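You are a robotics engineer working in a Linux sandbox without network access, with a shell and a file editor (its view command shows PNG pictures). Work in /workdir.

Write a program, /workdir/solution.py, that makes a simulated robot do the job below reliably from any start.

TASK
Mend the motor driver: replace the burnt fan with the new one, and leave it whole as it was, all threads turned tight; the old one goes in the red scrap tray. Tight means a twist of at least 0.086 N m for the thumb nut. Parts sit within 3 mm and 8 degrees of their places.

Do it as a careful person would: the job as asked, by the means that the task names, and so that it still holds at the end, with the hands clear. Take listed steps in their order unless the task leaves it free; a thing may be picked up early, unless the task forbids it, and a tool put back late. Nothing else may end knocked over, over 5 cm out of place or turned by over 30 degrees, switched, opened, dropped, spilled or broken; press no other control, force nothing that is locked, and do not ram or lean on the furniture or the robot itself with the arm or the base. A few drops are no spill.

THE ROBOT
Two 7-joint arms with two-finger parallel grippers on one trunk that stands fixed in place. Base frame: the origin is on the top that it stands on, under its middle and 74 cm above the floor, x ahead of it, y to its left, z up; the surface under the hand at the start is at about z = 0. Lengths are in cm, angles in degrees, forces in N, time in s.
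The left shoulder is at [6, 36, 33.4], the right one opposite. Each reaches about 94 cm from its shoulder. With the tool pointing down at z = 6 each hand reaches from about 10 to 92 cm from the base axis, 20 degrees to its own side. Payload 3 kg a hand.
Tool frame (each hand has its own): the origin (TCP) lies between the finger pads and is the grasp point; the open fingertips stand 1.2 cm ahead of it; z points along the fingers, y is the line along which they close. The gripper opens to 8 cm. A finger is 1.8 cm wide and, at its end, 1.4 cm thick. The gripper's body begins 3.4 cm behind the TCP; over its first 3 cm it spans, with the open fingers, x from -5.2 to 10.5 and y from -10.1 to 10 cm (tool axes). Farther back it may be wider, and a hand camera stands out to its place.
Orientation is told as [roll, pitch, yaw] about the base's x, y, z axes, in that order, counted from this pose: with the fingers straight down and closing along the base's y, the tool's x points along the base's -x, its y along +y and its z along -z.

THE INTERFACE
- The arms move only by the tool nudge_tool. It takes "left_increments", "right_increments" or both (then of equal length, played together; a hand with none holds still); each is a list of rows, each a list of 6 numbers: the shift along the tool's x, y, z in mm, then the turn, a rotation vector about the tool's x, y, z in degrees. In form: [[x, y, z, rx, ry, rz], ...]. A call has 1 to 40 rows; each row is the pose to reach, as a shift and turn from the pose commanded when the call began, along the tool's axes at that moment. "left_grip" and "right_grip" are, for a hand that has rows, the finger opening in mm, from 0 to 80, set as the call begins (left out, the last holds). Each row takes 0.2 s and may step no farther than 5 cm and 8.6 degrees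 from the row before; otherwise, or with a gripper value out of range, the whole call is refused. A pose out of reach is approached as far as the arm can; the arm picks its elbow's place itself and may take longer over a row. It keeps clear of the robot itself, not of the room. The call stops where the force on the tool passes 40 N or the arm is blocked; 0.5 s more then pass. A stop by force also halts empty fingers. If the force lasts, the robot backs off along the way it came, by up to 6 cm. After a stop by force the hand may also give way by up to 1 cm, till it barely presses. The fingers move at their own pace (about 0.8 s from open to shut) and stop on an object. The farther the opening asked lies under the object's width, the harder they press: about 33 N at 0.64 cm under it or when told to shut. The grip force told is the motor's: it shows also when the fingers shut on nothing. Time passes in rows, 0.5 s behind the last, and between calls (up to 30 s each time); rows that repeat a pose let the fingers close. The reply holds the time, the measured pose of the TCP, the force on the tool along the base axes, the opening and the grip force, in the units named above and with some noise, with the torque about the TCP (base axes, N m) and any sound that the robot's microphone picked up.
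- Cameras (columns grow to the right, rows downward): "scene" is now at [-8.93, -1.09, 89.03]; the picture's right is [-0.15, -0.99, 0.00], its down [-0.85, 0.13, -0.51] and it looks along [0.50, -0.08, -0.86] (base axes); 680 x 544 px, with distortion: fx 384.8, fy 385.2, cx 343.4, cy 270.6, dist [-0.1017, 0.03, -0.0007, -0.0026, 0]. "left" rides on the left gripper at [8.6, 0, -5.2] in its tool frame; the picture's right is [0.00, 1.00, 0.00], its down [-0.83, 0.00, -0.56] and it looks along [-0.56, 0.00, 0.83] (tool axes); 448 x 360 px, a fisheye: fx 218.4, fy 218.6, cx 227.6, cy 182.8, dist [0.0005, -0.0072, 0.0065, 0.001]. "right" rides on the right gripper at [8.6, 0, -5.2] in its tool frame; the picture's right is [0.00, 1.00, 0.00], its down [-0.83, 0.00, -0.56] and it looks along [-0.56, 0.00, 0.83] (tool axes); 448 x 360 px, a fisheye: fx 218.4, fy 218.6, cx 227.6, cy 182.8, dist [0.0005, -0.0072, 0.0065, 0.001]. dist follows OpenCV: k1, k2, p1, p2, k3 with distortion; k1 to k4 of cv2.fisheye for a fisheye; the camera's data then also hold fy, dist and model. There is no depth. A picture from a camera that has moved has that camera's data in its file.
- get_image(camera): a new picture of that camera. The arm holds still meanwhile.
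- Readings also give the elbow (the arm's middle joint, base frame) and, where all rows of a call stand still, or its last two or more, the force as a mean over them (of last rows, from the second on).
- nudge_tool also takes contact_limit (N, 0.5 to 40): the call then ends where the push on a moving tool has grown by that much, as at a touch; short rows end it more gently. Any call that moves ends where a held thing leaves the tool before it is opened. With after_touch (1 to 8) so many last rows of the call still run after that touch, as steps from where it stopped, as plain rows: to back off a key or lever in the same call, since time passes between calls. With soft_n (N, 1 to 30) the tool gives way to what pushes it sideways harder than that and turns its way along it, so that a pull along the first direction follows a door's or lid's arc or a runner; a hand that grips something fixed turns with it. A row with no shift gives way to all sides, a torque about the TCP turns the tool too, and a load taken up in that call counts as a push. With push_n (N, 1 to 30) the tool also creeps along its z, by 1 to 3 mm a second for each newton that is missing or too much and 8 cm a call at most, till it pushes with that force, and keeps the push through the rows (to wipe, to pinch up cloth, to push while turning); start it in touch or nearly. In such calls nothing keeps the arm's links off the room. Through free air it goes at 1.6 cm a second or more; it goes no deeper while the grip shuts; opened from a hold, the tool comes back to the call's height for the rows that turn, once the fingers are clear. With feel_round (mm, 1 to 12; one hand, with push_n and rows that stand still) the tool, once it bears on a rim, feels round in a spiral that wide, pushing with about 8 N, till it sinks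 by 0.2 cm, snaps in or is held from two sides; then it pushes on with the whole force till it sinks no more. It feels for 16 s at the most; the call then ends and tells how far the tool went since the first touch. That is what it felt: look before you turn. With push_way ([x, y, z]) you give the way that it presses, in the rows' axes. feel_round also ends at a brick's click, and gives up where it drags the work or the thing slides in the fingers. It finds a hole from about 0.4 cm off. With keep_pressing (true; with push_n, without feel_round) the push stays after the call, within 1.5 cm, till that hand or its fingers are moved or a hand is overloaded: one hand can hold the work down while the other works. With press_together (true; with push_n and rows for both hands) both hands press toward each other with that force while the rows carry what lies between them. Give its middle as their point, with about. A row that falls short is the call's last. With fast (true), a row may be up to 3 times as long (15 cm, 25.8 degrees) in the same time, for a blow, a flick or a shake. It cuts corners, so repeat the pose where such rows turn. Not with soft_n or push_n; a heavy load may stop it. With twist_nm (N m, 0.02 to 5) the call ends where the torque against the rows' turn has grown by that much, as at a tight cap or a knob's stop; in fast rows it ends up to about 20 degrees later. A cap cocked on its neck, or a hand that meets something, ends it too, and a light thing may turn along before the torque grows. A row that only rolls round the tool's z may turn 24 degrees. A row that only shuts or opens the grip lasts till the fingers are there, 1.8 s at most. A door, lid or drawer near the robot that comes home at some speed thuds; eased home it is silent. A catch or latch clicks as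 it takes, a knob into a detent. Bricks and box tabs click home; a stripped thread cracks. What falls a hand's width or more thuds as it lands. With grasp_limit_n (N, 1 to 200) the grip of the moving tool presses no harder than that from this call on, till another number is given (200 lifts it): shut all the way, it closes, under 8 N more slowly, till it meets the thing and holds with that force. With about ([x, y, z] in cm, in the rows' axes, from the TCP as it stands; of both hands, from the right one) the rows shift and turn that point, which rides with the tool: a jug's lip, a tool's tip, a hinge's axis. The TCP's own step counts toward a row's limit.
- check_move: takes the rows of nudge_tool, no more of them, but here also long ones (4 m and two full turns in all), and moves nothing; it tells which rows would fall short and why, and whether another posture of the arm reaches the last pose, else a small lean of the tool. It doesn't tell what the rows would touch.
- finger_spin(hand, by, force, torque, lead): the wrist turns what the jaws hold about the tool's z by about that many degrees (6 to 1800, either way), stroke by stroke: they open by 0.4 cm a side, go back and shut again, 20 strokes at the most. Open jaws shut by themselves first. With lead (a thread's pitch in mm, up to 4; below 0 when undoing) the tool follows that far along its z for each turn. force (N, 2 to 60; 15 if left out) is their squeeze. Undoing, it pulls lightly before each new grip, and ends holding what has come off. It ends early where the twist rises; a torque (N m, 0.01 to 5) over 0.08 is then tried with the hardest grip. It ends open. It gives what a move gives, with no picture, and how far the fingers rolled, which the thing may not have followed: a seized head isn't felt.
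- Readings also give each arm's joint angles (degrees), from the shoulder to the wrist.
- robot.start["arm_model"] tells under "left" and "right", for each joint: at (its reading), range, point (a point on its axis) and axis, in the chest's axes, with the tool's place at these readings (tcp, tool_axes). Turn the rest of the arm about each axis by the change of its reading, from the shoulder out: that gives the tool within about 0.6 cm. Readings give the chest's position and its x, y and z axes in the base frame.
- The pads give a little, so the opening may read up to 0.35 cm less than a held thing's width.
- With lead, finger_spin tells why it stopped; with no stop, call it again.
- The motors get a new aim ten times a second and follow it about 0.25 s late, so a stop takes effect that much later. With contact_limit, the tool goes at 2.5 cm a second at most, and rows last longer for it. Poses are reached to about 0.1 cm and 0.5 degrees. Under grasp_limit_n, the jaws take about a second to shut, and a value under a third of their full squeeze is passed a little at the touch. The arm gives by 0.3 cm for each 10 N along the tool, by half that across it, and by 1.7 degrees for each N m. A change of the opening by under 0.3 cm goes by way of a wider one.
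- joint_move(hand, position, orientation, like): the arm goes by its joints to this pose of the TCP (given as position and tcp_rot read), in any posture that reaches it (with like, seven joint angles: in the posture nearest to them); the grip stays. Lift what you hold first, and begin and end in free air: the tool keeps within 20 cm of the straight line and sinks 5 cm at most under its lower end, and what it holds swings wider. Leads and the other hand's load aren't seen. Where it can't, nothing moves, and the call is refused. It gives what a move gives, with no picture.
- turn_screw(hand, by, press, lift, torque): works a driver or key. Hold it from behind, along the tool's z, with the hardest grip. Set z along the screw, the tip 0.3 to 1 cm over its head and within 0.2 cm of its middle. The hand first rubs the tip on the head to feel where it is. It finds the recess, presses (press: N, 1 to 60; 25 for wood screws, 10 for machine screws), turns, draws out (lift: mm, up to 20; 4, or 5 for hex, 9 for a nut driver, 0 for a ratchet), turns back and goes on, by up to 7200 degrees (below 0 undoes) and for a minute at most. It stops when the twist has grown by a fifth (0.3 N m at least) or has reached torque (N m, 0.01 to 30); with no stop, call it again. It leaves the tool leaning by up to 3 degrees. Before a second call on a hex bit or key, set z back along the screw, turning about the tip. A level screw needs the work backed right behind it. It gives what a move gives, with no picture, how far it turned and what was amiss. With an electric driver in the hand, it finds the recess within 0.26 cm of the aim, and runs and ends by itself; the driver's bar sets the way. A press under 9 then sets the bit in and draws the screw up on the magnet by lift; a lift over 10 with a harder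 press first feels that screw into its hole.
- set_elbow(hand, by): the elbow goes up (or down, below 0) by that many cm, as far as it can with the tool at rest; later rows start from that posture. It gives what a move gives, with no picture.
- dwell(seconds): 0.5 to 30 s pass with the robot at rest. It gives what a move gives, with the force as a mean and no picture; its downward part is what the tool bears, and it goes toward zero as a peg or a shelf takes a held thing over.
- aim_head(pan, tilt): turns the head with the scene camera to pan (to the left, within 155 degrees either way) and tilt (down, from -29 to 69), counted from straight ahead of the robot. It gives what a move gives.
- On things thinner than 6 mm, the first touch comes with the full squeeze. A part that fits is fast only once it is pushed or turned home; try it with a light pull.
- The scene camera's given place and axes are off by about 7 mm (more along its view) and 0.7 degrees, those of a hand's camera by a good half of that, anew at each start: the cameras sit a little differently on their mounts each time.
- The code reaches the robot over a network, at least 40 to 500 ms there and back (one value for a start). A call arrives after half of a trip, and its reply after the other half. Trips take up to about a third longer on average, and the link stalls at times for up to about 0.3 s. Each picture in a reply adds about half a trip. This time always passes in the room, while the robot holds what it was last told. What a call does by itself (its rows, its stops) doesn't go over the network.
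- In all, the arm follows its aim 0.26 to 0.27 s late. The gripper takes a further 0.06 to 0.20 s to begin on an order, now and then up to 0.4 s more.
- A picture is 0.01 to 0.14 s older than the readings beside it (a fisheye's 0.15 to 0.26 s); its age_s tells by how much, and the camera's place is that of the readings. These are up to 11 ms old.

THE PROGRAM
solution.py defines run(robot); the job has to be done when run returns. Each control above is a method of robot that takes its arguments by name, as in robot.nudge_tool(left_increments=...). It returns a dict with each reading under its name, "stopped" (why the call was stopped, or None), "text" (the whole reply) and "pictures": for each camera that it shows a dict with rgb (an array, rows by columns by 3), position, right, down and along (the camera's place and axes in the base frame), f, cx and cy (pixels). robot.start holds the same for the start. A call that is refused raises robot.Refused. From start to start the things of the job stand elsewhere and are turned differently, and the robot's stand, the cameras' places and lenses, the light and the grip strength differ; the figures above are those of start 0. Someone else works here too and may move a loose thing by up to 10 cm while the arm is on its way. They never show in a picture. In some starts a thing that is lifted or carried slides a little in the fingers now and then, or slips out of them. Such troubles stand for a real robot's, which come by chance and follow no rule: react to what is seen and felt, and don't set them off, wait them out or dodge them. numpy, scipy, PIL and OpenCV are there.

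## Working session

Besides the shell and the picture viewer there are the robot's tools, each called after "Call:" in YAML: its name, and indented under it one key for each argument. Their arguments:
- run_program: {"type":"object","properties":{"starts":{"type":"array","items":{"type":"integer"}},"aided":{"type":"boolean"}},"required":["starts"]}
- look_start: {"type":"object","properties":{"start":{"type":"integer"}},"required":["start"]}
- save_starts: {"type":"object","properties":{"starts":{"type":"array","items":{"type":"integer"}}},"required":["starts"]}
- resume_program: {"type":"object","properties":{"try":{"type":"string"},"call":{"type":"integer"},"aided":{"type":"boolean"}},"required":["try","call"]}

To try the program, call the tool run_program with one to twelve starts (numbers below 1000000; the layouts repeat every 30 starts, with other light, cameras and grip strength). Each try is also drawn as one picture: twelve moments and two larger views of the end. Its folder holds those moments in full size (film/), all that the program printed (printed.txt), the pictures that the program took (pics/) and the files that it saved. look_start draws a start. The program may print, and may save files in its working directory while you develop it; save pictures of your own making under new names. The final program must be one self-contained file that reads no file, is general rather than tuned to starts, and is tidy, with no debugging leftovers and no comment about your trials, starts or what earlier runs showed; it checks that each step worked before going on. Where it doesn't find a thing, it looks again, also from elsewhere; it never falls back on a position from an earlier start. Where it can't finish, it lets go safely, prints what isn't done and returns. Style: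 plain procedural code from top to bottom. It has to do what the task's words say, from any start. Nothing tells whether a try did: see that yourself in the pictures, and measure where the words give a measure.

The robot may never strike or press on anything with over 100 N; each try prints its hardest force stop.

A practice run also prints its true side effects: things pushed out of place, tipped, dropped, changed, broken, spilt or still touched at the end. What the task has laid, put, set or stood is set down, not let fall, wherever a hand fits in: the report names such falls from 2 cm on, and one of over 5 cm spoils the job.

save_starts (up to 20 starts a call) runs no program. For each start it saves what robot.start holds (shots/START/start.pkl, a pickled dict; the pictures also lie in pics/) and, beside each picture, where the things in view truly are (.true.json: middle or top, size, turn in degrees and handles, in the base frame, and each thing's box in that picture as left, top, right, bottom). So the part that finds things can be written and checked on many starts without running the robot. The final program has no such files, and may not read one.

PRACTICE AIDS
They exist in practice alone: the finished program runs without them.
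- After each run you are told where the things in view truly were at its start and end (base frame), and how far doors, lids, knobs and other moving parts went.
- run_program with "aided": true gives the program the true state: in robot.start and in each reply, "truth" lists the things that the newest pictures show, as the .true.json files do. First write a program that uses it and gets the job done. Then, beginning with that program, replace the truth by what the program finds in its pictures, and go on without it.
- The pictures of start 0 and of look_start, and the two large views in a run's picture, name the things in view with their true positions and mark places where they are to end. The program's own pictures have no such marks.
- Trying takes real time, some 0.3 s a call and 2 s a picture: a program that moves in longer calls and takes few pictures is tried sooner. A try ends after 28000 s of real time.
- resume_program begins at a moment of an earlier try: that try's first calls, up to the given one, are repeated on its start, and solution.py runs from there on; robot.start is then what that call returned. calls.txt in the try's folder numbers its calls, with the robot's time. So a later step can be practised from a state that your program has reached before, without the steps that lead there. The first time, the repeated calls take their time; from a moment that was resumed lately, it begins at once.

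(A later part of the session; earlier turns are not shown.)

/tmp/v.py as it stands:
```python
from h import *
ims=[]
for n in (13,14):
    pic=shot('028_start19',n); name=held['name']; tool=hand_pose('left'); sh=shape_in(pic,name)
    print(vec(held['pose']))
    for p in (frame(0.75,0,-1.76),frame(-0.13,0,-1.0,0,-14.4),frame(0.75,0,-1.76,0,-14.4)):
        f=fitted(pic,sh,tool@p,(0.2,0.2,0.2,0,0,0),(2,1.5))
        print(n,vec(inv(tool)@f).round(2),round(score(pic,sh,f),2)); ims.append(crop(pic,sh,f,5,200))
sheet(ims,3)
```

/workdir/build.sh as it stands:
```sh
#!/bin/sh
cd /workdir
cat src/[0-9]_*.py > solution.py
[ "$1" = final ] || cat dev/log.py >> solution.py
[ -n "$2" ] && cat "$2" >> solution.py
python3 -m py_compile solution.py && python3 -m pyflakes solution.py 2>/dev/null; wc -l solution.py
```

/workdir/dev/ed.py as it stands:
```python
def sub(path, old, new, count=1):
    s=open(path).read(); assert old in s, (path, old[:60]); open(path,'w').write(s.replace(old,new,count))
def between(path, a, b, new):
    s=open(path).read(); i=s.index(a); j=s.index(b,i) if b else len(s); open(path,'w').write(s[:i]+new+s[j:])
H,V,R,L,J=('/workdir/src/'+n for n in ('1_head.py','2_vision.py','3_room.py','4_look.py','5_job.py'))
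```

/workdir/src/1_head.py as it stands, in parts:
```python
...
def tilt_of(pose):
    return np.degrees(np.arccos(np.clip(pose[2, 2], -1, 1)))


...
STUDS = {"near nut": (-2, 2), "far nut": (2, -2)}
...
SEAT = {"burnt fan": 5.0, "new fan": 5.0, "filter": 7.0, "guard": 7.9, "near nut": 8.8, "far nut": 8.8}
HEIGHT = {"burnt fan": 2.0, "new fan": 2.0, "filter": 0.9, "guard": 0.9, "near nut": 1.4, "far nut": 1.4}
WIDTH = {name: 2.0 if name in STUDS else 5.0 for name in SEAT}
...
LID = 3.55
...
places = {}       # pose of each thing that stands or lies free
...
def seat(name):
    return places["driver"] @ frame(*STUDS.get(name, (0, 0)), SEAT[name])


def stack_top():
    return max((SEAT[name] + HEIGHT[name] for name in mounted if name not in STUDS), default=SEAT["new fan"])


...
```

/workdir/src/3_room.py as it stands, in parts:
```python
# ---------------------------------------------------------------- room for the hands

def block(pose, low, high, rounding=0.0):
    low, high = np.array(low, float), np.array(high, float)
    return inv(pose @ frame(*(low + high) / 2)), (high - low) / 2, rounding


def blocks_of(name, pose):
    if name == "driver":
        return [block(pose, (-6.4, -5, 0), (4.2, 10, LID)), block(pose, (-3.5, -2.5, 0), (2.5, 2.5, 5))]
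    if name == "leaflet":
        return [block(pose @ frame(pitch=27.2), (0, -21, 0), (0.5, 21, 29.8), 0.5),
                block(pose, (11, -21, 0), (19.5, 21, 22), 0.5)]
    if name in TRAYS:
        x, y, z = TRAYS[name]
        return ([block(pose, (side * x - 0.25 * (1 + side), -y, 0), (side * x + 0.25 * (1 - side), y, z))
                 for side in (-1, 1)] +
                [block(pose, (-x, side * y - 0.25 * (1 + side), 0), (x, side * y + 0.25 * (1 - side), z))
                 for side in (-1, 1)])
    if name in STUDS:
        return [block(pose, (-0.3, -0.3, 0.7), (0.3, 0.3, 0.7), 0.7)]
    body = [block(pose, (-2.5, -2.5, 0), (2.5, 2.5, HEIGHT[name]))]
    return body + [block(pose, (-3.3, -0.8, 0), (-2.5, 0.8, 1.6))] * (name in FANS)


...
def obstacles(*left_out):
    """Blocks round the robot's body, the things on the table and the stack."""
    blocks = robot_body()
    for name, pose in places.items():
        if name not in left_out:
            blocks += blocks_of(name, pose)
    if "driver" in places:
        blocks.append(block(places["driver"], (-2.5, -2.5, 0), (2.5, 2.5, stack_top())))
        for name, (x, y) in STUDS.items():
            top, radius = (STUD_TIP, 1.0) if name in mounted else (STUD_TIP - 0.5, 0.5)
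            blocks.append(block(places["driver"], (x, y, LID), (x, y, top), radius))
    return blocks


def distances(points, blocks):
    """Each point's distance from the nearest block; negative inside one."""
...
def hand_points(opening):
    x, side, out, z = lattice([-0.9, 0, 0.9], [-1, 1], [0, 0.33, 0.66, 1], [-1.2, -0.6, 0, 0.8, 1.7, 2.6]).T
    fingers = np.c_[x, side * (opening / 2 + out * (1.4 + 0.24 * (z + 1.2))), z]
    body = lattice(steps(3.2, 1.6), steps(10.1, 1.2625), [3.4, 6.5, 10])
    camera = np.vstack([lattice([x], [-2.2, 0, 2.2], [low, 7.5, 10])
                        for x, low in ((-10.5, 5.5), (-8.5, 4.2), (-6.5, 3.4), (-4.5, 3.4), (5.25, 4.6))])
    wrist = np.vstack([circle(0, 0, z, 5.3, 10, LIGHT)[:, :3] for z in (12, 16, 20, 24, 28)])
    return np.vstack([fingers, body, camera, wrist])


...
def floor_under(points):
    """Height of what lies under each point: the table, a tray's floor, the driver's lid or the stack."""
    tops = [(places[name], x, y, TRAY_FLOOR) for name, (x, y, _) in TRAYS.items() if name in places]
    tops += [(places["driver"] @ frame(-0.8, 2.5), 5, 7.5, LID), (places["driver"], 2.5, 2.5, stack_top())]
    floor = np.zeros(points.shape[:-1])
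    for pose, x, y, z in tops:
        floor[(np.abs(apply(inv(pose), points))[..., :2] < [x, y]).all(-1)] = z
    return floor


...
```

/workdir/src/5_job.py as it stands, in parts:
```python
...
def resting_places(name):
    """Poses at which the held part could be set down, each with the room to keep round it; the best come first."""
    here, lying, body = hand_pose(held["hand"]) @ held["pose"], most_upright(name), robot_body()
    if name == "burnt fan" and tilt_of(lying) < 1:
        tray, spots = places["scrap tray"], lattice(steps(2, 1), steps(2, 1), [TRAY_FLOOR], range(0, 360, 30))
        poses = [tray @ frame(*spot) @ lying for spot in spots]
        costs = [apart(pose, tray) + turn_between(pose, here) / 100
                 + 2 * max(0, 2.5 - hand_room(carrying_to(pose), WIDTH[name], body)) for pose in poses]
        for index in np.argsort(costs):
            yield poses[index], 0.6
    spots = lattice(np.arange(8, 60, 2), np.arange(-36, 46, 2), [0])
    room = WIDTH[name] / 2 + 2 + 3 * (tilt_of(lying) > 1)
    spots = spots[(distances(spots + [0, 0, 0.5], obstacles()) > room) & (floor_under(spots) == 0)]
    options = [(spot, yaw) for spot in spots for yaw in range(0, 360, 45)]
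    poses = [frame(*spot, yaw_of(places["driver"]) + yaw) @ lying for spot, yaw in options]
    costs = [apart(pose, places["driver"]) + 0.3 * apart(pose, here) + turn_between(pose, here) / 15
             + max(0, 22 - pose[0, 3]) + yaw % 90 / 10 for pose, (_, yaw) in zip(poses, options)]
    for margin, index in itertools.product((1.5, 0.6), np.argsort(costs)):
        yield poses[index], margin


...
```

```bash
cd /workdir && cat src/2_vision.py; cat dev/v.py; cat dev/k1.py; cat dev/log.py
```

```text
# ---------------------------------------------------------------- finding shapes in pictures

def given_place(pic):
    place = np.eye(4)
    place[:3, :3] = Rotation.from_matrix(np.c_[pic["right"], pic["down"], pic["along"]]).as_matrix()
    place[:3, 3] = pic["position"]
    return place


def prepared(pic, place):
    """The picture with the camera's pose, and with its colours relative to the table's grey."""
    rgb = pic["rgb"].astype(np.float32)
    high, low = rgb.max(2), rgb.min(2)
    image = rgb / np.median(rgb[(high > 45) & (low > 0.65 * high)], axis=0)
    if pic["model"] == "fisheye":
        rows, columns = np.indices(high.shape)
        image[np.hypot(columns - pic["cx"], rows - pic["cy"]) > 0.48 * high.shape[1]] = np.nan
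    return dict(pic, image=image, place=place)


def pixels(pic, points):
    """Pixel positions of points that are given in the camera's frame."""
    x, y, z = np.moveaxis(points, -1, 0)
    k = pic["dist"]
    if pic["model"] == "fisheye":
        r = np.hypot(x, y) + 1e-9
        a = np.arctan2(r, z)
        s = a * (1 + a**2 * (k[0] + a**2 * (k[1] + a**2 * (k[2] + a**2 * k[3])))) / r
        u, v = x * s, y * s
    else:
        a, b = x / np.maximum(z, 1.0), y / np.maximum(z, 1.0)
        r = a * a + b * b
        s = 1 + r * (k[0] + r * (k[1] + r * k[4]))
        u = a * s + 2 * k[2] * a * b + k[3] * (r + 2 * a * a)
        v = b * s + 2 * k[3] * a * b + k[2] * (r + 2 * b * b)
    return np.stack([pic["f"] * u + pic["cx"], pic["fy"] * v + pic["cy"]], -1)


def colours_at(pic, uv):
    return cv2.remap(pic["image"], uv.astype(np.float32), None, cv2.INTER_LINEAR, borderValue=(np.nan,) * 3)


def colours(pic, points, pose=np.eye(4)):
    """Colours at a two-dimensional array of points that are given in the frame of pose."""
    return colours_at(pic, pixels(pic, apply(inv(pic["place"]) @ pose, points)))


def outline(shape, eye):
    """The shape's points as they are seen from eye, which is given in the shape's frame."""
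    normal, depth, inset, up = shape[:, 3:6], shape[:, 9:10], shape[:, 10:], np.array([0, 0, 1])
    wall_shows = ((eye[..., None, :] - shape[:, :3]) * (normal * depth - up * inset)).sum(-1, keepdims=True) > 0
    return shape[:, :3] - wall_shows * (up * depth + normal * inset)


def scores(pic, shape, poses, gap):
    """How well the shape's edges show at each pose, up to 1."""
    turns, spots = poses[:, :3, :3], poses[:, None, :3, 3]
    points = outline(shape, ((pic["place"][:3, 3] - spots) @ turns)[:, 0])
    inner, outer = (colours(pic, (points + side * shape[:, 3:6]) @ turns.transpose(0, 2, 1) + spots)
                    for side in (-gap, gap))
    return np.nan_to_num(((inner - outer) * shape[:, 6:9]).sum(2)).clip(-0.5, 1).mean(1)


def pixel_size(pic, point):
    return norm(point - pic["place"][:3, 3]) / pic["f"]


def score(pic, shape, pose):
    return scores(pic, shape, pose[None], 1.6 * pixel_size(pic, pose[:3, 3]))[0]


def best_pose(pic, shape, spots, turns, gap):
    """The best of all poses that join one of the spots with one of the turns."""
    sparse = shape[np.linspace(0, len(shape) - 1, 23).astype(int)]
    kept = []
    for turn, start in itertools.product(turns, range(0, len(spots), 8000)):
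        poses = np.tile(turn, (len(spots[start:start + 8000]), 1, 1))
        poses[:, :3, 3] += spots[start:start + 8000]
        kept.append(poses[np.argsort(-scores(pic, sparse, poses, gap))[:40]])
    kept = np.concatenate(kept)
    return kept[scores(pic, shape, kept, gap).argmax()]


def edges_near(pic, shape, seen, reach):
    """Edges within reach pixels of the shape's points; seen is the shape's pose in the camera's frame."""
    points = outline(shape, inv(seen)[:3, 3])
    uv = pixels(pic, apply(seen, points))
    along = pixels(pic, apply(seen, points + 0.01 * np.cross([0, 0, 1], shape[:, 3:6]))) - uv
    out = np.c_[-along[:, 1], along[:, 0]] / norm(along, axis=1)[:, None]
    out *= np.sign(((pixels(pic, apply(seen, points + 0.01 * shape[:, 3:6])) - uv) * out).sum(1))[:, None]
    offsets = steps(reach + 1, 0.5)
    profile = (colours_at(pic, uv[:, None] + out[:, None] * offsets[:, None]) * shape[:, None, 6:9]).sum(2)
    fall = np.nan_to_num(profile[:, :-3] - profile[:, 3:])
    peak = (fall * (1 - 0.3 * np.abs(offsets[:-3] + 0.75) / reach)).argmax(1).clip(1, fall.shape[1] - 2)
    before, top, after = (fall[np.arange(len(shape)), peak + i] for i in (-1, 0, 1))
    bend = np.minimum(before - 2 * top + after, -1e-6)
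    good = (top > 0.2) & (np.abs(before - after) < -2 * bend)
    uv = uv + out * (offsets[peak] + 0.75 + 0.25 * (before - after) / bend)[:, None]
    return points[good], uv[good], out[good], np.minimum(top[good] / 0.7, 1)


def solved(pics, edges, seen_at, x, spread, tolerance):
    """Robust least squares for the parameters x, which are expected to lie within spread of zero."""
    def misses(x):
        return np.concatenate([((uv - pixels(pic, apply(seen_at(x, pic), points))) * out).sum(1)
                               for pic, (points, uv, out, _) in zip(pics, edges)])

    strength = np.concatenate([strengths for *_, strengths in edges])
    prior = np.diag(1 / np.maximum(spread, 1e-4) ** 2)
    for _ in range(4):
        miss = misses(x)
        slope = np.array([(misses(x + change) - miss) / 1e-3 for change in 1e-3 * np.eye(len(x))])
        weighted = slope * strength**2 / (1 + (miss / tolerance) ** 2)
        x = x - np.linalg.solve(weighted @ slope.T + prior, weighted @ miss + prior @ x)
    return x


FLAT = (1, 1, 0, 10, 0, 0)


def fitted(pic, shape, pose, spread=FLAT, passes=(5, 3, 2, 1.5)):
    """Refine a pose by the shape's edges; spread is the freedom in x, y, z, yaw, pitch and roll."""
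    def seen_at(x, pic):
        return inv(pic["place"]) @ pose @ frame(*x)

    x = np.zeros(6)
    for reach in passes:
        x = solved([pic], [edges_near(pic, shape, seen_at(x, pic), reach)], seen_at, x, spread, reach / 3.5)
    return pose @ frame(*x)


def found(pic, shape, spots, yaws, step):
    """Search for an upright shape; gives its pose and its score."""
    size = pixel_size(pic, spots.mean(0))
    pose = best_pose(pic, shape, spots, [frame(yaw=yaw) for yaw in yaws], max(step, 1.6 * size))
    pose = fitted(pic, shape, pose, passes=(float(np.clip(round(1.5 * step / size), 2, 6)), 2, 1.5))
    return pose, score(pic, shape, pose)


def around(pose, half, step):
    return lattice(steps(half, step), steps(half, step), [0]) + pose[:3, 3]


def solid_scores(pic, solid, poses, gap):
    """How well the solid's edges show at each pose, up to 1."""
    turns, spots = poses[:, :3, :3], poses[:, None, :3, 3]
    rays = (pic["place"][:3, 3] - spots) @ turns - solid[:, :3]
    side = 1.0 * ((rays * solid[:, 9:12]).sum(2) > 0) - ((rays * solid[:, 12:]).sum(2) > 0)
    out = np.cross(solid[:, 6:9], rays)
    out *= (gap * side / norm(out, axis=2))[..., None]
    inner, outer = (colours(pic, points @ turns.transpose(0, 2, 1) + spots)
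                    for points in (solid[:, :3] - out, solid[:, :3] + out))
    fits = np.tanh(np.nan_to_num(((inner - outer) * solid[:, 3:6]).sum(2))).clip(-0.5)
    return fits.sum(1) / np.abs(side).sum(1)


def with_plug(pics, name, pose):
    """The fan's pose, turned in quarter turns so that its plug points along -x."""
    plug = lattice([-3.15, -2.95], [-0.4, 0, 0.4], [1.0, 1.4])
    patches = np.array([plug, plug + [0, 1.7, 0], plug - [0, 1.7, 0]])

    def contrast(pic, option):
        ray = np.linspace(plug.mean(0), apply(inv(option), pic["place"][:3, 3]), 200)
        if distances(ray, blocks_of(name, frame())[:1]).min() < 0:
            return 0.05
        tones = np.nan_to_num(colours(pic, patches, option) @ (LIGHT if name == "new fan" else -BLUE)).mean(1)
        return tones[0] - tones[1:].max()

    return max((pose @ frame(yaw=yaw) for yaw in (0, 90, 180, 270)),
               key=lambda option: sum(contrast(pic, option) for pic in pics) + min(0, apply(option, plug)[:, 2].mean()))


def shows_boss(pics, centre):
    """Whether the upper side of a level nut is stepped, as it is when the nut lies upside down."""
    rings = np.array([circle(0, 0, 0.7, radius, 24, LIGHT)[:, :3] for radius in np.arange(0.4, 0.81, 0.05)])
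    reds = [np.nan_to_num(colours(pic, rings + centre)[..., 0], nan=1) for pic in pics]
    return np.median([np.abs(red[2:] - red[:-2]).mean() / red.mean() for red in reds]) > 0.038


def label_light(pics, pose):
    """How light the middle of a fan's top is; between a label and a bare hub if no picture shows it."""
    eyes = [apply(inv(pose @ frame(z=2)), pic["place"][:3, 3]) for pic in pics]
    hub = circle(0, 0, 2, 0.7, 16, LIGHT)[None, :, :3]
    lights = [np.median(np.nan_to_num(colours(pic, hub, pose)) @ LIGHT)
              for pic, eye in zip(pics, eyes) if eye[2] > 0.25 * norm(eye)]
    return max(lights, default=0.65)


def lid_print(pic, driver):
    """The lettering on the driver's lid, seen from straight above at 20 pixels per cm."""
    xs, ys = np.arange(-5.5, 3.9, 0.05), np.arange(3.3, 9.75, 0.05)
    red = np.nan_to_num(colours(pic, lattice(xs, ys, [LID]).reshape(len(xs), len(ys), 3), driver)[..., 0])
    return red - cv2.GaussianBlur(red, (0, 0), 10)


def aligned_by_lid(pic, driver):
    """Refine the driver's pose by laying its lettering on the reference view; None if they don't match."""
    try:
        likeness, warp = cv2.findTransformECC(calibrated["left"], lid_print(pic, driver),
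                                              np.eye(2, 3, dtype=np.float32), cv2.MOTION_EUCLIDEAN)
    except cv2.error:
        return None
    if likeness < 0.75:
        return None
    shift = frame(0.05 * warp[1, 2], 0.05 * warp[0, 2], 0, np.degrees(np.arctan2(warp[0, 1], warp[0, 0])))
    return driver @ frame(-5.5, 3.3) @ shift @ frame(5.5, -3.3)




from h import *
import re
def state(run,line):
    L=open(f'/workdir/runs/{run}/printed.txt').read().split('\n')[:line]
    n=int([m[1] for l in L if (m:=re.search(r' picture (\d+) ',l))][-1]); shot(run,n)
    m=[m for l in L if (m:=re.search(r'settled \(.*\) (.*) \[.* -> (\[.*\])',l))][-1]
    places[m[1]]=frame(*eval(m[2])); return m[1]
if __name__=='__main__':
  for run,line in (('031_start2',132),('031_start2',644),('031_start13',362),('031_start24',745)):
    name=state(run,line); pose=places[name]; blocks=obstacles(name); out=[]
    for cost,grip,op in grips(name,pose):
        goal=pose@grip; pts=apply(goal,hand_points(op)); d=distances(pts,blocks)
        out.append((d.min(),clearance(pts),cost,vec(goal).round(1),op,hand_points(op)[d.argmin()].round(1),goal))
    out.sort(key=lambda o:-o[0]); print(run,name,vec(pose).round(1),len(out))
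    for o in out[:5]: print('  room %.2f clear %.2f cost %.1f'%o[:3],*o[3:6],[reaches(h,o[6]) for h in PARKED],'hover %.1f'%hand_room(hover_over(o[6]),o[4],blocks))
"""planning only: the nominal job on all layouts"""
from f5 import *
for s in range(int(sys.argv[1]),int(sys.argv[2])):
    st=pickle.load(open(f'/workdir/shots/{s}/start.pkl','rb')); readings.clear(); readings.update(st); places.clear(); held.clear()
    mounted[:]=["burnt fan","filter","guard",*STUDS]
    class Rb: start=st
    t0=time.process_time(); first_look(Rb); T=lay(s); how=[]
    miss=[k for k in ('driver','leaflet','scrap tray','spares tray','new fan') if k not in places]
    if 'driver' in miss or 'scrap tray' in miss or 'leaflet' in miss: print(s,'missing',miss); continue
    err=frame(*(T['stack']-places['driver'][:2,3]))
    for k in places: places[k]=err@places[k]
    places['new fan']=frame(*T['hub'][:2],T['hub'][2]-1,T['plug']+180)
    put('right',PARKED['right'])
    try:
        for name in ("near nut","far nut","guard","filter","burnt fan"):
            g=level_grip(name); put('left',seat(name)@g); take_hold('left',name,seat(name),g); readings['left_finger_gap']=WIDTH[name]; put('left',hover_over(hand_pose('left'))); mounted.remove(name)
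            how.append(rest(name))
            for _ in range(4):
                if name!='burnt fan' or is_put_away(name): break
                how.append(pick(name)); how.append(rest(name))
            else: raise Setback('loops')
        how.append('| scrap off %.1f body %.1f |'%(apart(places['burnt fan'],places['scrap tray']),distances(places['burnt fan'][None,:3,3],robot_body())[0]))
        for name in ("new fan","filter","guard","far nut","near nut"):
            for _ in range(6):
                how.append(pick(name))
                if fit_to_mount(name,held['hand'],inv(held['pose'])): break
                how.append(rest(name))
            else: raise Setback('loops')
            go('left',over_studs(name,1.85)); held.clear(); mounted.append(name)
    except Setback as e: how.append('FAIL %s'%e)
    print(s,miss,' > '.join(how).replace(' t0','').replace(' -0',' 0'),'cpu %.0f'%(time.process_time()-t0),flush=True)


# ================= development logging
import time as _time, functools as _ft
_depth = [0]
def _v(T):
    return np.round(np.r_[T[:3, 3], Rotation.from_matrix(T[:3, :3]).as_euler("ZYX", degrees=True)], 2).tolist()
def _s(a):
    if isinstance(a, np.ndarray) and a.shape == (4, 4): return str(_v(a)).replace(' ', '')
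    if isinstance(a, (tuple, list)) and len(a) < 5: return '(' + ' '.join(_s(b) for b in a) + ')'
    if isinstance(a, dict) and 'rgb' in a: return 'pic'
    if isinstance(a, (float, np.floating)): return '%.2f' % a
    if isinstance(a, (str, int, bool, np.bool_)) or a is None: return str(a)
    return ''
def _p(*a): print('%6.0f' % readings.get('time_s', 0), ' ' * _depth[0], *a, flush=True)
def _extra(r):
    return ' / '.join(l for l in r['text'].split('\n') if l and not l.startswith(('left_', 'right_', 'chest', 'head', 'time_s', 'left joints', 'right joints')))[:200]
def _wrap(name, enter=False, state=None):
    f = globals()[name]
    @_ft.wraps(f)
    def g(*a, **k):
        args = ' '.join(filter(None, (_s(x) for x in a))) + ''.join(' %s=%s' % i for i in k.items())
        if enter: _p('>', name, args); _depth[0] += 1
        try: r = f(*a, **k)
        except Setback as e:
            _p('!', name, args, e); raise
        finally: _depth[0] -= enter
        if not enter or r is not None or state: _p(name, args, '->', _s(r), state(*a) if state else '')
        return r
    globals()[name] = g
def _hand(robot=None, h='left', *a):
    h = h if h in ('left', 'right') else 'left'
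    return 'at %s j3 %.0f gap %.2f F%s T%s %s' % (_s(hand_pose(h)), readings[h + '_joint angles'][2], finger_gap(h), readings[h + '_ft_force'], readings[h + '_ft_torque'][2], _extra(readings))
for _n in ('locate', 'examine', 'take_off', 'put_on', 'pick_up', 'put_down', 'search', 'survey_again', 'unscrew', 'slip_over_studs', 'tighten', 'calibrate'): _wrap(_n, True)
for _n in ('best_grip', 'resting_place', 'is_seated', 'is_on_studs', 'is_bare', 'spotted', 'aligned_by_lid', 'survey'): _wrap(_n)
for _n in ('fallen_pose', 'settled', 'likeliest'): _wrap(_n)
_wrap('tray_seen', state=lambda p, n: _s(places[n]))
for _n in ('glide', 'rise', 'can_glide', 'press', 'spin', 'settle', 'travelled', 'set_grip', 'roll_hand'): _wrap(_n, state=_hand)
for _n in ('take_hold', 'follow_slide'): _wrap(_n, state=lambda *a: _s(held['pose']))
_swing = swing
def swing(robot, hand, goal, angles):
    try: ok = _swing(robot, hand, goal, angles)
    except Setback as e:
        _p('swing ended', e, _hand(robot, hand), 'goal', _s(goal)); raise
    if not ok: _p('REFUSED', hand, _s(goal), np.round(angles))
    elif _extra(readings): _p('swing said', _extra(readings))
    return ok
_route = route
def route(hand, goal, refused):
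    t = _time.process_time(); way = _route(hand, goal, refused)
    if way is None or len(way) > 1: _p('route', way and [np.round(_v(p)[:4]).astype(int).tolist() for p, a in way], 'cpu %.1f' % (_time.process_time() - t), readings[hand + '_joint angles'] if way is None else '')
    return way
_picture = picture
_seen = {}; _log = []
def picture(robot, camera):
    noted(robot.dwell(seconds=0.5)); check_hold(robot)
    r = robot.get_image(camera=camera)
    out = []
    for t in r.get('truth', []):
        if 'centre' in t and 'rotor' not in t['name']:
            key = (t['name'], tuple(t['centre']), t['yaw'], t['tilt'])
            if key not in _seen: _seen[key] = 1; out.append('%s %s y%s t%s' % key)
    _seen['n'] = _seen.get('n', 0) + 1
    _p('picture', _seen['n'], camera, '; '.join(out))
    pic = r['pictures'][camera]
    place = (given_place(pic) if camera == "scene" else hand_pose(camera)) @ cameras[camera]
    _log.append(dict(camera=camera, place=place, hand=None if camera == 'scene' else hand_pose(camera), places=dict(places), held=dict(held), mounted=list(mounted), truth=r.get('truth'), readings={k: v for k, v in readings.items() if k not in ('pictures', 'truth')}, time=readings['time_s']))
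    return prepared(pic, place)
_run = run
def run(robot):
    try: _run(robot)
    finally:
        import pickle; pickle.dump(_log, open('log.pkl', 'wb'))
        print('cameras', {k: _s(v) for k, v in cameras.items() if k != 'lid'})
        print('\n'.join([' ' * 100] * 32))
```

```bash
cd /workdir && cp -r src src_031 && ./build.sh final && cd dev && OMP_NUM_THREADS=1 python3 v.py; cat h.py; cat f5.py | head -80; grep -n "40\.\|force" ../runs/031_start2/printed.txt | head
```

```text
1640 solution.py
031_start2 new fan [ 46.3  10.2   2.6 -44.9   1.6  90.1] 300
  room 0.71 clear 3.95 cost 48.6 [46.2  9.9  5.6 46.2 34.9  1.9] 6.2 [  0.  -10.1   3.4] [np.True_, np.True_] hover -0.1
  room 0.71 clear 3.96 cost 49.1 [46.2  9.9  5.6 46.2 34.9  1.9] 5.6 [  0.  -10.1   3.4] [np.True_, np.True_] hover -0.1
  room 0.71 clear 3.95 cost 55.8 [  46.2    9.9    5.6 -133.8  -34.9   -1.9] 6.2 [ 0.  10.1  3.4] [np.True_, np.True_] hover -0.1
  room 0.71 clear 3.96 cost 56.3 [  46.2    9.9    5.6 -133.8  -34.9   -1.9] 5.6 [ 0.  10.1  3.4] [np.True_, np.True_] hover -0.1
  room 0.70 clear 3.73 cost 48.2 [46.   9.8  5.4 46.2 34.9  1.9] 6.2 [  0.  -10.1   3.4] [np.True_, np.True_] hover -0.2
031_start2 near nut [42.7 -4.8  0.2 -2.9 29.4  0. ] 720
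  room -0.03 clear -0.03 cost 11.6 [ 43.2  -4.8   2.  177.1  25.6   0. ] 3.2 [ 5.2  2.2 10. ] [np.True_, np.True_] hover 5.2
  room -0.03 clear -0.03 cost 12.1 [ 43.2  -4.8   2.  177.1  25.6   0. ] 2.6 [ 5.2  2.2 10. ] [np.True_, np.True_] hover 5.2
  room -0.11 clear -0.07 cost 10.4 [ 42.8  -4.6   1.8 167.6  26.2   8.1] 3.2 [-10.5  -2.2   5.5] [np.True_, np.True_] hover 5.0
  room -0.11 clear -0.03 cost 10.9 [ 42.8  -4.6   1.8 167.6  26.2   8.1] 2.6 [-10.5  -2.2   5.5] [np.True_, np.True_] hover 5.0
  room -0.14 clear -0.03 cost 15.3 [ 43.1  -4.7   2.1 168.4  31.1   8.5] 2.6 [3.2 8.8 6.5] [np.True_, np.True_] hover 5.0
031_start13 new fan [  31.1   -1.7    2.  -177.6    0.  -180. ] 162
  room -0.14 clear 1.03 cost 80.6 [ 31.2  -4.    2.8 -87.6  10.   -0. ] 6.2 [ 0.9 -3.1 -1.2] [np.True_, False] hover 7.2
  room -0.14 clear 1.03 cost 73.4 [ 31.2  -4.    2.8  92.4 -10.    0. ] 6.2 [-0.9  3.1 -1.2] [np.True_, np.True_] hover 7.2
  room -0.16 clear 0.75 cost 77.6 [ 31.2  -4.1   2.5 -87.6  15.    0. ] 6.2 [ 0.9 -3.1 -1.2] [np.True_, np.True_] hover 7.2
  room -0.16 clear 0.75 cost 70.4 [ 31.2  -4.1   2.5  92.4 -15.    0. ] 6.2 [-0.9  3.1 -1.2] [np.True_, np.True_] hover 7.2
  room -0.18 clear 1.11 cost 83.3 [ 31.2  -3.9   2.8 -87.6   5.    0. ] 6.2 [ 0.9 -3.1 -1.2] [np.True_, False] hover 7.1
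031_start24 near nut [ 26.9   9.9   5.  180.    0.  180. ] 12
  room -0.03 clear -0.03 cost 70.5 [ 26.9  10.2   4.9 -90.  -15.    0. ] 2.6 [-0.9  2.7 -1.2] [np.True_, np.True_] hover 2.5
  room -0.03 clear -0.03 cost 70.0 [ 26.9  10.2   4.9 -90.  -15.    0. ] 3.2 [-0.9  3.  -1.2] [np.True_, np.True_] hover 2.6
  room -0.03 clear -0.03 cost 73.7 [ 26.9  10.5   4.9 -90.  -10.   -0. ] 3.2 [3.2 2.5 3.4] [np.True_, np.True_] hover 2.6
  room -0.03 clear -0.03 cost 74.2 [ 26.9  10.5   4.9 -90.  -10.   -0. ] 2.6 [3.2 2.5 3.4] [np.True_, np.True_] hover 2.6
  room -0.03 clear -0.03 cost 72.2 [ 26.9  10.1   4.9 -90.  -10.   -0. ] 3.2 [3.2 2.5 3.4] [np.True_, np.True_] hover 2.5
import sys,glob,json,pickle,time; sys.path.insert(0,'/workdir/dev')
for f in sorted(glob.glob('/workdir/src/[0-9]_*.py')): exec(compile(open(f).read(),f,'exec'))
from ld import load
from lay import lay
np.set_printoptions(suppress=True,linewidth=200)
def vec(T): return np.r_[T[:3,3],Rotation.from_matrix(T[:3,:3]).as_euler('ZYX',degrees=True)]
def draw(pic,shape,pose,sc=3,im=None,edges=True):
    if im is None: im=cv2.resize(pic['rgb'][...,::-1],None,fx=sc,fy=sc,interpolation=cv2.INTER_CUBIC)
    seen=inv(pic['place'])@pose
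    for u in pixels(pic,apply(seen,outline(shape,inv(seen)[:3,3]))): cv2.circle(im,tuple(np.round((u+0.5)*sc-0.5).astype(int).tolist()),1,(0,0,255),-1)
    if edges:
        for u in edges_near(pic,shape,seen,1.5)[1]: cv2.circle(im,tuple(np.round((u+0.5)*sc-0.5).astype(int).tolist()),1,(0,255,0),-1)
    return im
def crop(pic,shape,pose,sc=3,half=200,**k):
    im=draw(pic,shape,pose,sc,**k); u=(pixels(pic,apply(inv(pic['place'])@pose,shape[:,:3])).mean(0)*sc).astype(int)
    im=cv2.copyMakeBorder(im,half,half,half,half,0); u=np.clip(u,0,[im.shape[1]-2*half,im.shape[0]-2*half]); return im[u[1]:u[1]+2*half,u[0]:u[0]+2*half].copy()
def sheet(ims,cols,out='/tmp/a.png'):
    ims=list(ims)
    while len(ims)%cols: ims.append(ims[0]*0)
    cv2.imwrite(out,np.vstack([np.hstack(ims[i:i+cols]) for i in range(0,len(ims),cols)]))

def raw(f):
    p=load(f); return prepared(p,given_place(p))
def shot(run,n):
    """picture n (as numbered in the log) of a run, with the program's state restored"""
    e=pickle.load(open(f'/workdir/runs/{run}/log.pkl','rb'))[n-1]
    f=[f for f in sorted(glob.glob(f'/workdir/runs/{run}/pics/*.png'),key=lambda f:int(f.split('/')[-1].split('_')[0])) if not f.split('/')[-1].startswith('000_')][n-1]
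    readings.update(pickle.load(open('/workdir/shots/0/start.pkl','rb')))
    places.clear(); places.update(e['places']); held.clear(); held.update(e['held']); mounted[:]=e['mounted']
    readings.update(e.get('readings',{}))
    if e['hand'] is not None: readings[e['camera']+'_position']=e['hand'][:3,3]; readings[e['camera']+'_tcp_rot']=vec(e['hand'])[3:][::-1]
    return dict(prepared(load(f),e['place']),file=f,truth=e['truth'])
def plan_map(sc=9):
    """top view of the obstacles; returns image and a function from x,y to pixel"""
    im=np.full((85*sc,135*sc,3),255,np.uint8); px=lambda x,y:(int((78-y)*sc),int((72-x)*sc))
    for z,c in ((12,(215,215,215)),(0.5,(90,90,90))):
        g=lattice(np.arange(-12,70,0.25),np.arange(-55,75,0.25),[z]); d=distances(g,obstacles())
        for p in g[d<0]: cv2.circle(im,px(*p[:2]),1,c,-1)
    for x in range(0,70,10): cv2.putText(im,str(x),px(x,77),0,0.4,(0,0,0))
    for y in range(-50,80,10): cv2.putText(im,str(y),px(-12,y),0,0.4,(0,0,0))
    return im,px
"""planning only: recover the parts of the drop experiment"""
from f3 import *
import h
class NoWay(Setback): pass
res={**pickle.load(open('/tmp/a.png.pkl','rb')),**pickle.load(open('/tmp/b.png.pkl','rb'))}
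def put(hand,pose):
    readings[hand+'_position']=pose[:3,3]; readings[hand+'_tcp_rot']=vec(pose)[3:][::-1]; a=posture(hand,pose); assert a is not None,(hand,vec(pose)); readings[hand+'_joint angles']=a
def go(hand,pose):
    if route(hand,pose,[]) is None: raise NoWay('no way %s %s'%(hand,vec(pose).round()))
    put(hand,pose)
def rest(name):
    for _ in range(10):
        p=resting_place(name); held['refused'].append((p,2.5,20))
        try: go(held['hand'],hover_over(carrying_to(p))); break
        except NoWay: pass
    else: raise Setback('no rest reached')
    go(held['hand'],raised(carrying_to(p),3.2 if in_scrap_tray(name,p) else 2))
    hand=held['hand']; held.clear(); put(hand,hover_over(hand_pose(hand)))
    t=tilt_of(p); stable=(0 if t<29 else 35 if t<68 else 90 if t<117 else 180) if name in STUDS else (0 if t<68 else 90 if t<112 else 180)
    axis=np.cross([0,0,1],p[:3,2]); q=unshifted(p)
    if t>1: q[:3,:3]=Rotation.from_rotvec(axis/norm(axis)*(stable-t),degrees=True).as_matrix()@q[:3,:3]
    q=frame(*(centre_of(name,p)-centre_of(name,q))[:2],p[2,3]*(t<1)-apply(q,part_points(name))[:,2].min())@q
    if name in STUDS: q=frame(*q[:3,3],np.degrees(np.arctan2(q[1,2],q[0,2])),stable)
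    places[name]=q; return 'put(%.0f,%.0f) t%.0f'%(*p[:2,3],t)
def pick(name):
    refused=[]
    for _ in range(12):
        hand,grip,op=best_grip(name,refused); put(other(hand),PARKED[other(hand)]); readings[hand+'_finger_gap']=op
        try: go(hand,hover_over(places[name]@grip)); break
        except NoWay: refused.append((hand,places[name]@grip))
    else: raise Setback('no hand gets over')
    p=places.pop(name); put(hand,p@grip); take_hold(hand,name,p,grip); readings[hand+'_finger_gap']=WIDTH[name]; put(hand,hover_over(hand_pose(hand)))
    return '%s %.0f'%(hand[0],np.degrees(np.arctan2(-held['pose'][0,2],held['pose'][2,2])))
for run,name,ns,t in [] if __name__!='__main__' else cases()[int(sys.argv[1]):int(sys.argv[2])]:
    if (run,name) not in res: continue
    shot(run,ns[0]); t0=time.process_time(); held.clear()
    for k in list(places):
        if k in SEAT and k!='new fan': del places[k]
    places[name]=res[run,name]; how=[]
    try:
        for _ in range(6):
            how.append(pick(name))
            if name!='burnt fan' and fit_to_mount(name,held['hand'],inv(held['pose'])): break
            how.append(rest(name))
            if name=='burnt fan' and is_put_away(name): break
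        else: raise Setback('loops')
    except Setback as e: how.append('FAIL %s'%e)
    print(run[9:],name,t['centre'],t['tilt'],':',' > '.join(how),'cpu %.0f'%(time.process_time()-t0),flush=True)
102:   208   glide left [46.78,10.79,4.1,45.36,79.9,-0.0] 0.08 2.50 -> False at [46.77,10.8,4.61,45.9,79.8,0.6] j3 1 gap 4.96 F[-0.4, -0.5, -0.4] T0.01 stopped in row 9 (left hand): the force on the tool changed by as much as was asked; the commanded pose now lies on the row's line, as far along as the tool got
187:   458   spin -1 force=35 -> it has come off its thread and is still held at [30.11,-6.49,11.2,0.1,-0.2,-0.0] j3 12 gap 1.97 F[-0.2, -0.6, -0.2] T0.01 fingers rolled: -180.0 / strokes: 2 / stopped: it has come off its thread and is still held
295:   706   glide left [12.96,6.14,1.49,-105.0,-35.0,0.0] 0.30 4 -> False at [13.1,6.21,1.53,-104.9,-35.0,0.0] j3 3 gap 3.21 F[0.0, 0.2, -0.8] T-0.02 stops so far: 1, the hardest at 40 N / stopped in row 7 (left hand): the force on the tool passed its limit at 40 N (the readings are from after the stop); the commanded pose is now the measured one
304:   712   REFUSED left [16.76,6.0,15.0,0.34,53.0,0.0] [ 50.   3.   0. 150.  40.  72.  22.]
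344:   712   REFUSED left [14.53,-15.46,25.0,45.34,53.0,0.0] [ 71.  -1.   0. 140.  80.  47.  54.]
361:   760   glide left [10.54,-6.53,0.99,-44.66,53.0,0.0] 0.08 2.50 -> False at [10.53,-6.56,1.48,-44.7,52.9,-0.1] j3 1 gap 1.91 F[0.7, 0.0, 0.8] T0.01 stops so far: 1, the hardest at 40 N / stopped in row 10 (left hand): the force on the tool changed by as much as was asked; the commanded pose now lies on the row's line, as far along as the tool got
391:   801     fallen_pose (pic pic pic) near nut 11 -> ([10.36,-6.67,1.28,-2.15,73.4,-140.0] 0.56) 
438:   870   glide left [18.41,-18.0,1.05,-179.66,-34.03,0.0] 0.08 2.50 -> False at [18.52,-18.03,1.52,-179.9,-34.0,0.0] j3 1 gap 1.91 F[-0.6, -0.3, -0.6] T0.01 stops so far: 1, the hardest at 40 N / stopped in row 11 (left hand): the force on the tool changed by as much as was asked; the commanded pose now lies on the row's line, as far along as the tool got
506:   978     travelled left [40.17,-16.1,14.0,0.0,0.0,0.0] -> True at [40.17,-16.08,14.02,0.2,0.0,0.1] j3 1 gap 7.92 F[-0.5, -0.6, 0.3] T-0.03 stops so far: 1, the hardest at 40 N
559:  1067   glide left [21.45,-10.01,0.87,0.34,-15.2,0.0] 0.08 2.50 -> False at [21.5,-10.05,1.43,0.2,-15.2,0.1] j3 -20 gap 1.98 F[1.5, -1.2, 0.1] T-0.02 stops so far: 1, the hardest at 40 N / stopped in row 8 (left hand): the force on the tool changed by as much as was asked; the commanded pose now lies on the row's line, as far along as the tool got
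```

```bash
cd /workdir && (cd dev && OMP_NUM_THREADS=1 timeout 280 python3 f5.py 0 200 > /tmp/f5_before.txt 2>&1) ; python3 - <<'EOF'
exec(open('/workdir/dev/ed.py').read())
sub(R,'''        return [block(pose, (-6.4, -5, 0), (4.2, 10, LID)), block(pose, (-3.5, -2.5, 0), (2.5, 2.5, 5))]''',
'''        return [block(pose, (-6.4, -5, 0), (4.2, 10, LID - SKIM)), block(pose, (-3.5, -2.5, 0), (2.5, 2.5, 5 - SKIM))]''')
sub(R,'''        blocks.append(block(places["driver"], (-2.5, -2.5, 0), (2.5, 2.5, stack_top())))''',
'''        blocks.append(block(places["driver"], (-2.5, -2.5, 0), (2.5, 2.5, stack_top() - SKIM)))''')
sub(R,'''# ---------------------------------------------------------------- room for the hands

''','''# ---------------------------------------------------------------- room for the hands

SKIM = 0.2   # a block that parts can lie on ends this far under its top, so that the fingertips may skim it


''')
sub(R,'''((-10.5, 5.5), (-8.5, 4.2), (-6.5, 3.4), (-4.5, 3.4), (5.25, 4.6))''','''((-10.5, 5.2), (-8.5, 3.9), (-6.5, 3.4), (-4.5, 3.4), (5.25, 4.6))''')
sub(R,'''    """Height of what lies under each point: the table, a tray's floor, the driver's lid or the stack."""''',
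'''    """Height of what lies under each point: the table, a tray's floor, the driver's lid, the stack or a nut on it."""''')
sub(R,'''    floor = np.zeros(points.shape[:-1])
''','''    tops += [(seat(name), 0.7, 0.7, SEAT[name] + HEIGHT[name]) for name in mounted if name in STUDS]
    floor = np.zeros(points.shape[:-1])
''')
sub(J,'''    room = WIDTH[name] / 2 + 2 + 3 * (tilt_of(lying) > 1)
    spots = spots[(distances(spots + [0, 0, 0.5], obstacles()) > room) & (floor_under(spots) == 0)]
''','''    room = WIDTH[name] / 2 + 2 + 3 * (tilt_of(lying) > 1)
    spots = spots[(distances(spots + [0, 0, 0.5], obstacles()) > room) & (floor_under(spots) == 0)]
''')
EOF
tail -5 /tmp/f5_before.txt; grep -c . /tmp/f5_before.txt; grep -c FAIL /tmp/f5_before.txt
```

```text
21 far nut [21.3, -2.9, 4.3] 0 : l -0 cpu 4
21 guard [38.9, -5.7, 0.5] 180 : l -0 cpu 1
21 filter [28.0, -12.5, 2.5] 90 : l -30 > put(16,-16) t0 > l -0 cpu 6
21 burnt fan [35.5, 17.1, 1.0] 0 : l -0 > put(31,-25) t0 cpu 3
21 new fan [37.8, 3.8, 1.0] 180 : l -150 > put(40,21) t102 > r 75 > put(44,20) t16 > l 0 cpu 13
39
7
```

```bash
cd /workdir && python3 - <<'EOF'
exec(open('/workdir/dev/ed.py').read())
sub(J,'''    room = WIDTH[name] / 2 + 2 + 3 * (tilt_of(lying) > 1)
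    spots = spots[(distances(spots + [0, 0, 0.5], obstacles()) > room) & (floor_under(spots) == 0)]
''','''    leaning, room = tilt_of(lying) > 1, WIDTH[name] / 2 + 2
    spots = spots[(distances(spots + [0, 0, 0.5], obstacles()) > room + 3 * leaning) & (floor_under(spots) == 0)]
    if leaning:   # the hand will lean when it comes for the part again
        spots = spots[distances(spots + [0, 0, 10], blocks_of("leaflet", places["leaflet"])) > 14]
''')
EOF
cd dev; (OMP_NUM_THREADS=1 timeout 500 python3 f5.py 0 200 > /tmp/f5_after.txt 2>&1 &) ; OMP_NUM_THREADS=1 python3 v.py | grep -A2 ^031; OMP_NUM_THREADS=1 timeout 400 python3 k1.py 0 30 > /tmp/k1_after.txt 2>&1; cut -c1-230 /tmp/k1_after.txt; sleep 20; grep -c . /tmp/f5_after.txt; grep FAIL /tmp/f5_before.txt; echo; grep FAIL /tmp/f5_after.txt
```

```text
031_start2 new fan [ 46.3  10.2   2.6 -44.9   1.6  90.1] 300
  room 0.71 clear 3.95 cost 48.6 [46.2  9.9  5.6 46.2 34.9  1.9] 6.2 [  0.  -10.1   3.4] [np.True_, np.True_] hover -0.1
  room 0.71 clear 3.96 cost 49.1 [46.2  9.9  5.6 46.2 34.9  1.9] 5.6 [  0.  -10.1   3.4] [np.True_, np.True_] hover -0.1
--
031_start2 near nut [42.7 -4.8  0.2 -2.9 29.4  0. ] 704
  room -0.11 clear -0.03 cost 11.6 [ 43.2  -4.8   2.  177.1  25.6   0. ] 3.2 [-10.5  -2.2   5.2] [np.True_, np.True_] hover 4.9
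  room -0.11 clear -0.03 cost 12.1 [ 43.2  -4.8   2.  177.1  25.6   0. ] 2.6 [-10.5  -2.2   5.2] [np.True_, np.True_] hover 4.9
--
031_start13 new fan [  31.1   -1.7    2.  -177.6    0.  -180. ] 156
  room -0.14 clear 1.03 cost 80.6 [ 31.2  -4.    2.8 -87.6  10.   -0. ] 6.2 [ 0.9 -3.1 -1.2] [np.True_, False] hover 7.2
  room -0.14 clear 1.03 cost 73.4 [ 31.2  -4.    2.8  92.4 -10.    0. ] 6.2 [-0.9  3.1 -1.2] [np.True_, np.True_] hover 7.2
--
031_start24 near nut [ 26.9   9.9   5.  180.    0.  180. ] 6
  room 0.15 clear -0.03 cost 72.2 [ 26.9  10.1   4.9 -90.  -10.   -0. ] 3.2 [ 0.9  2.5 -1.2] [np.True_, np.True_] hover 2.5
  room 0.15 clear -0.03 cost 72.7 [ 26.9  10.1   4.9 -90.  -10.   -0. ] 2.6 [ 0.9  2.7 -1.2] [np.True_, np.True_] hover 2.4
0 [] put(16,-4) > put(26,-14) > put(16,4) > put(16,-12) > put(26,-29) > | scrap off 0.0 body 11.9 | > l 15 > put(28,14) > l 0 > l 0 > l 0 > l 0 > l 0 cpu 39
1 [] put(22,2) > put(40,-6) > put(44,8) > put(22,-8) > put(28,-24) > | scrap off 0.0 body 15.5 | > r 0 > put(32,16) > l 0 > l 0 > l 0 > l 0 > l 0 cpu 36
2 [] put(22,-8) > put(40,-16) > put(22,-18) > put(20,0) > put(33,-31) > | scrap off 0.0 body 17.9 | > l 0 > l 0 > l 0 > l 0 > l 0 cpu 33
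3 [] put(36,-2) > put(36,16) > put(16,6) > put(40,-8) > put(25,-13) > | scrap off 0.0 body 20.1 | > l 0 > l 0 > l 0 > l 0 > l 0 cpu 35
4 [] put(30,8) > put(30,-6) > put(34,-12) > put(16,-10) > put(24,-20) > | scrap off 0.0 body 14.7 | > l 0 > l 0 > l 0 > l 0 > l 0 cpu 32
5 [] put(22,6) > put(40,12) > put(40,-2) > put(28,-4) > put(27,-19) > | scrap off 0.0 body 17.4 | > l 0 > l 0 > l 0 > l 0 > l 0 cpu 28
6 [] put(36,-12) > put(18,-10) > put(16,-2) > put(36,10) > put(24,-22) > | scrap off 0.0 body 13.4 | > r 0 > put(36,-18) > l 0 > l 0 > l 0 > l 0 > l 0 cpu 32
7 [] put(24,-8) > put(28,-8) > put(16,6) > put(16,-4) > put(28,-22) > | scrap off 0.0 body 16.8 | > r 0 > put(34,22) > l 0 > l 0 > l 0 > l 0 > l 0 cpu 36
8 [] put(16,6) > put(28,-4) > put(36,22) > put(16,-2) > put(24,-14) > | scrap off 0.0 body 18.9 | > r -15 > put(44,32) > l 0 > l 0 > l 0 > l 0 > l 0 cpu 26
9 [] put(22,6) > put(40,-2) > put(32,-4) > put(20,-2) > put(36,-22) > | scrap off 0.0 body 23.5 | > l 0 > l 0 > l 0 > l 0 > l 0 cpu 25
10 [] put(18,4) > put(34,-12) > put(16,-4) > put(28,12) > put(25,-22) > | scrap off 0.0 body 13.9 | > r 0 > put(38,24) > l 0 > l 0 > l 0 > l 0 > l 0 cpu 31
11 [] put(36,-12) > put(34,-18) > put(16,-4) > put(40,-18) > put(23,-22) > | scrap off 0.0 body 12.6 | > r -15 > put(16,6) > l 0 > l 0 > l 0 > l 0 > l 0 cpu 30
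58
12 near nut [27.7, 8.2, 0.7] 0 : FAIL no hand reaches the near nut cpu 0
17 burnt fan [39.4, 1.9, 1.0] 180 : FAIL no hand reaches the burnt fan cpu 1
19 near nut [41.5, 6.1, 0.9] 44 : FAIL no hand reaches the near nut cpu 3
20 near nut [36.5, -6.3, 1.0] 90 : FAIL no hand reaches the near nut cpu 2
20 far nut [33.0, -4.4, 0.7] 180 : FAIL no hand reaches the far nut cpu 1
20 filter [33.9, -0.1, 0.8] 172 : FAIL no hand reaches the filter cpu 0
21 near nut [40.5, 0.4, 1.1] 151 : FAIL no hand reaches the near nut cpu 4

12 near nut [27.7, 8.2, 0.7] 0 : FAIL no hand reaches the near nut cpu 1
12 guard [12.2, 5.5, 0.5] 180 : FAIL no hand reaches the guard cpu 0
17 burnt fan [39.4, 1.9, 1.0] 180 : FAIL no hand reaches the burnt fan cpu 1
19 near nut [41.5, 6.1, 0.9] 44 : FAIL no hand reaches the near nut cpu 3
20 near nut [36.5, -6.3, 1.0] 90 : FAIL no hand reaches the near nut cpu 1
20 far nut [33.0, -4.4, 0.7] 180 : FAIL no hand reaches the far nut cpu 1
20 filter [33.9, -0.1, 0.8] 172 : FAIL no hand reaches the filter cpu 0
21 near nut [40.5, 0.4, 1.1] 151 : FAIL no hand reaches the near nut cpu 3
22 far nut [46.4, -15.6, 1.0] 90 : FAIL no hand reaches the far nut cpu 3
23 guard [40.0, 1.8, 0.5] 180 : FAIL no hand reaches the guard cpu 0
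26 near nut [42.9, 1.3, 0.8] 36 : FAIL no hand reaches the near nut cpu 3
```

```bash
cd /workdir; pgrep -fa "python3" | head; grep "^12 guard" /tmp/f5_before.txt /tmp/f5_after.txt; grep -c . /tmp/f5_after.txt; diff <(sed 's/ cpu.*//' /tmp/f5_before.txt) <(sed 's/ cpu.*//' /tmp/f5_after.txt | head -39); diff -r src_031 src
```

```text
/tmp/f5_before.txt:12 guard [12.2, 5.5, 0.5] 180 : l 15 > put(22,-6) t0 > l -0 cpu 3
/tmp/f5_after.txt:12 guard [12.2, 5.5, 0.5] 180 : FAIL no hand reaches the guard cpu 0
58
2,3c2,3
< 12 far nut [25.8, -1.2, 0.7] 180 : l 145 > put(10,-7) t92 > l -80 > put(36,-22) t46 > l 0
< 12 guard [12.2, 5.5, 0.5] 180 : l 15 > put(22,-6) t0 > l -0
---
> 12 far nut [25.8, -1.2, 0.7] 180 : l 150 > put(10,-6) t98 > l -80 > put(39,-26) t48 > l 0
> 12 guard [12.2, 5.5, 0.5] 180 : FAIL no hand reaches the guard
7c7
< 15 far nut [31.9, 6.9, 4.3] 180 : l -180 > put(15,-8) t126 > l 150 > put(18,-13) t98 > l 60 > put(18,-14) t8 > l -0
---
> 15 far nut [31.9, 6.9, 4.3] 180 : l 145 > put(16,-3) t92 > l 80 > put(14,-8) t28 > l -0
11,12c11,12
< 15 new fan [18.8, -1.0, 2.1] 152 : l 115 > put(38,29) t42 > l -0
< 16 near nut [29.0, 10.2, 4.6] 90 : l 55 > put(44,-22) t2 > l -0
---
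> 15 new fan [18.8, -1.0, 2.1] 152 : l 115 > put(38,33) t42 > l -0
> 16 near nut [29.0, 10.2, 4.6] 90 : l 55 > put(40,-28) t2 > l -0
20c20
< 17 new fan [13.6, 3.1, 1.0] 180 : r 145 > put(51,35) t66 > l 0
---
> 17 new fan [13.6, 3.1, 1.0] 180 : r 145 > put(16,-17) t64 > l -0
25c25
< 19 far nut [33.8, -2.3, 0.7] 180 : l 150 > put(20,-3) t98 > l 75 > put(20,-2) t22 > l -0
---
> 19 far nut [33.8, -2.3, 0.7] 180 : l 150 > put(20,-3) t98 > l 65 > put(20,-2) t12 > l -0
39c39
< 21 new fan [37.8, 3.8, 1.0] 180 : l -150 > put(40,21) t102 > r 75 > put(44,20) t16 > l 0
---
> 21 new fan [37.8, 3.8, 1.0] 180 : l -150 > put(13,-14) t102 > l -65 > put(14,-14) t26 > l 0
diff -r src_031/3_room.py src/3_room.py
2a3,5
> SKIM = 0.2   # a block that parts can lie on ends this far under its top, so that the fingertips may skim it
> 
> 
10c13
<         return [block(pose, (-6.4, -5, 0), (4.2, 10, LID)), block(pose, (-3.5, -2.5, 0), (2.5, 2.5, 5))]
---
>         return [block(pose, (-6.4, -5, 0), (4.2, 10, LID - SKIM)), block(pose, (-3.5, -2.5, 0), (2.5, 2.5, 5 - SKIM))]
47c50
<         blocks.append(block(places["driver"], (-2.5, -2.5, 0), (2.5, 2.5, stack_top())))
---
>         blocks.append(block(places["driver"], (-2.5, -2.5, 0), (2.5, 2.5, stack_top() - SKIM)))
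68c71
<                         for x, low in ((-10.5, 5.5), (-8.5, 4.2), (-6.5, 3.4), (-4.5, 3.4), (5.25, 4.6))])
---
>                         for x, low in ((-10.5, 5.2), (-8.5, 3.9), (-6.5, 3.4), (-4.5, 3.4), (5.25, 4.6))])
81c84
<     """Height of what lies under each point: the table, a tray's floor, the driver's lid or the stack."""
---
>     """Height of what lies under each point: the table, a tray's floor, the driver's lid, the stack or a nut on it."""
83a87
>     tops += [(seat(name), 0.7, 0.7, SEAT[name] + HEIGHT[name]) for name in mounted if name in STUDS]
diff -r src_031/5_job.py src/5_job.py
197,198c197,200
<     room = WIDTH[name] / 2 + 2 + 3 * (tilt_of(lying) > 1)
<     spots = spots[(distances(spots + [0, 0, 0.5], obstacles()) > room) & (floor_under(spots) == 0)]
---
>     leaning, room = tilt_of(lying) > 1, WIDTH[name] / 2 + 2
>     spots = spots[(distances(spots + [0, 0, 0.5], obstacles()) > room + 3 * leaning) & (floor_under(spots) == 0)]
>     if leaning:   # the hand will lean when it comes for the part again
>         spots = spots[distances(spots + [0, 0, 10], blocks_of("leaflet", places["leaflet"])) > 14]
```

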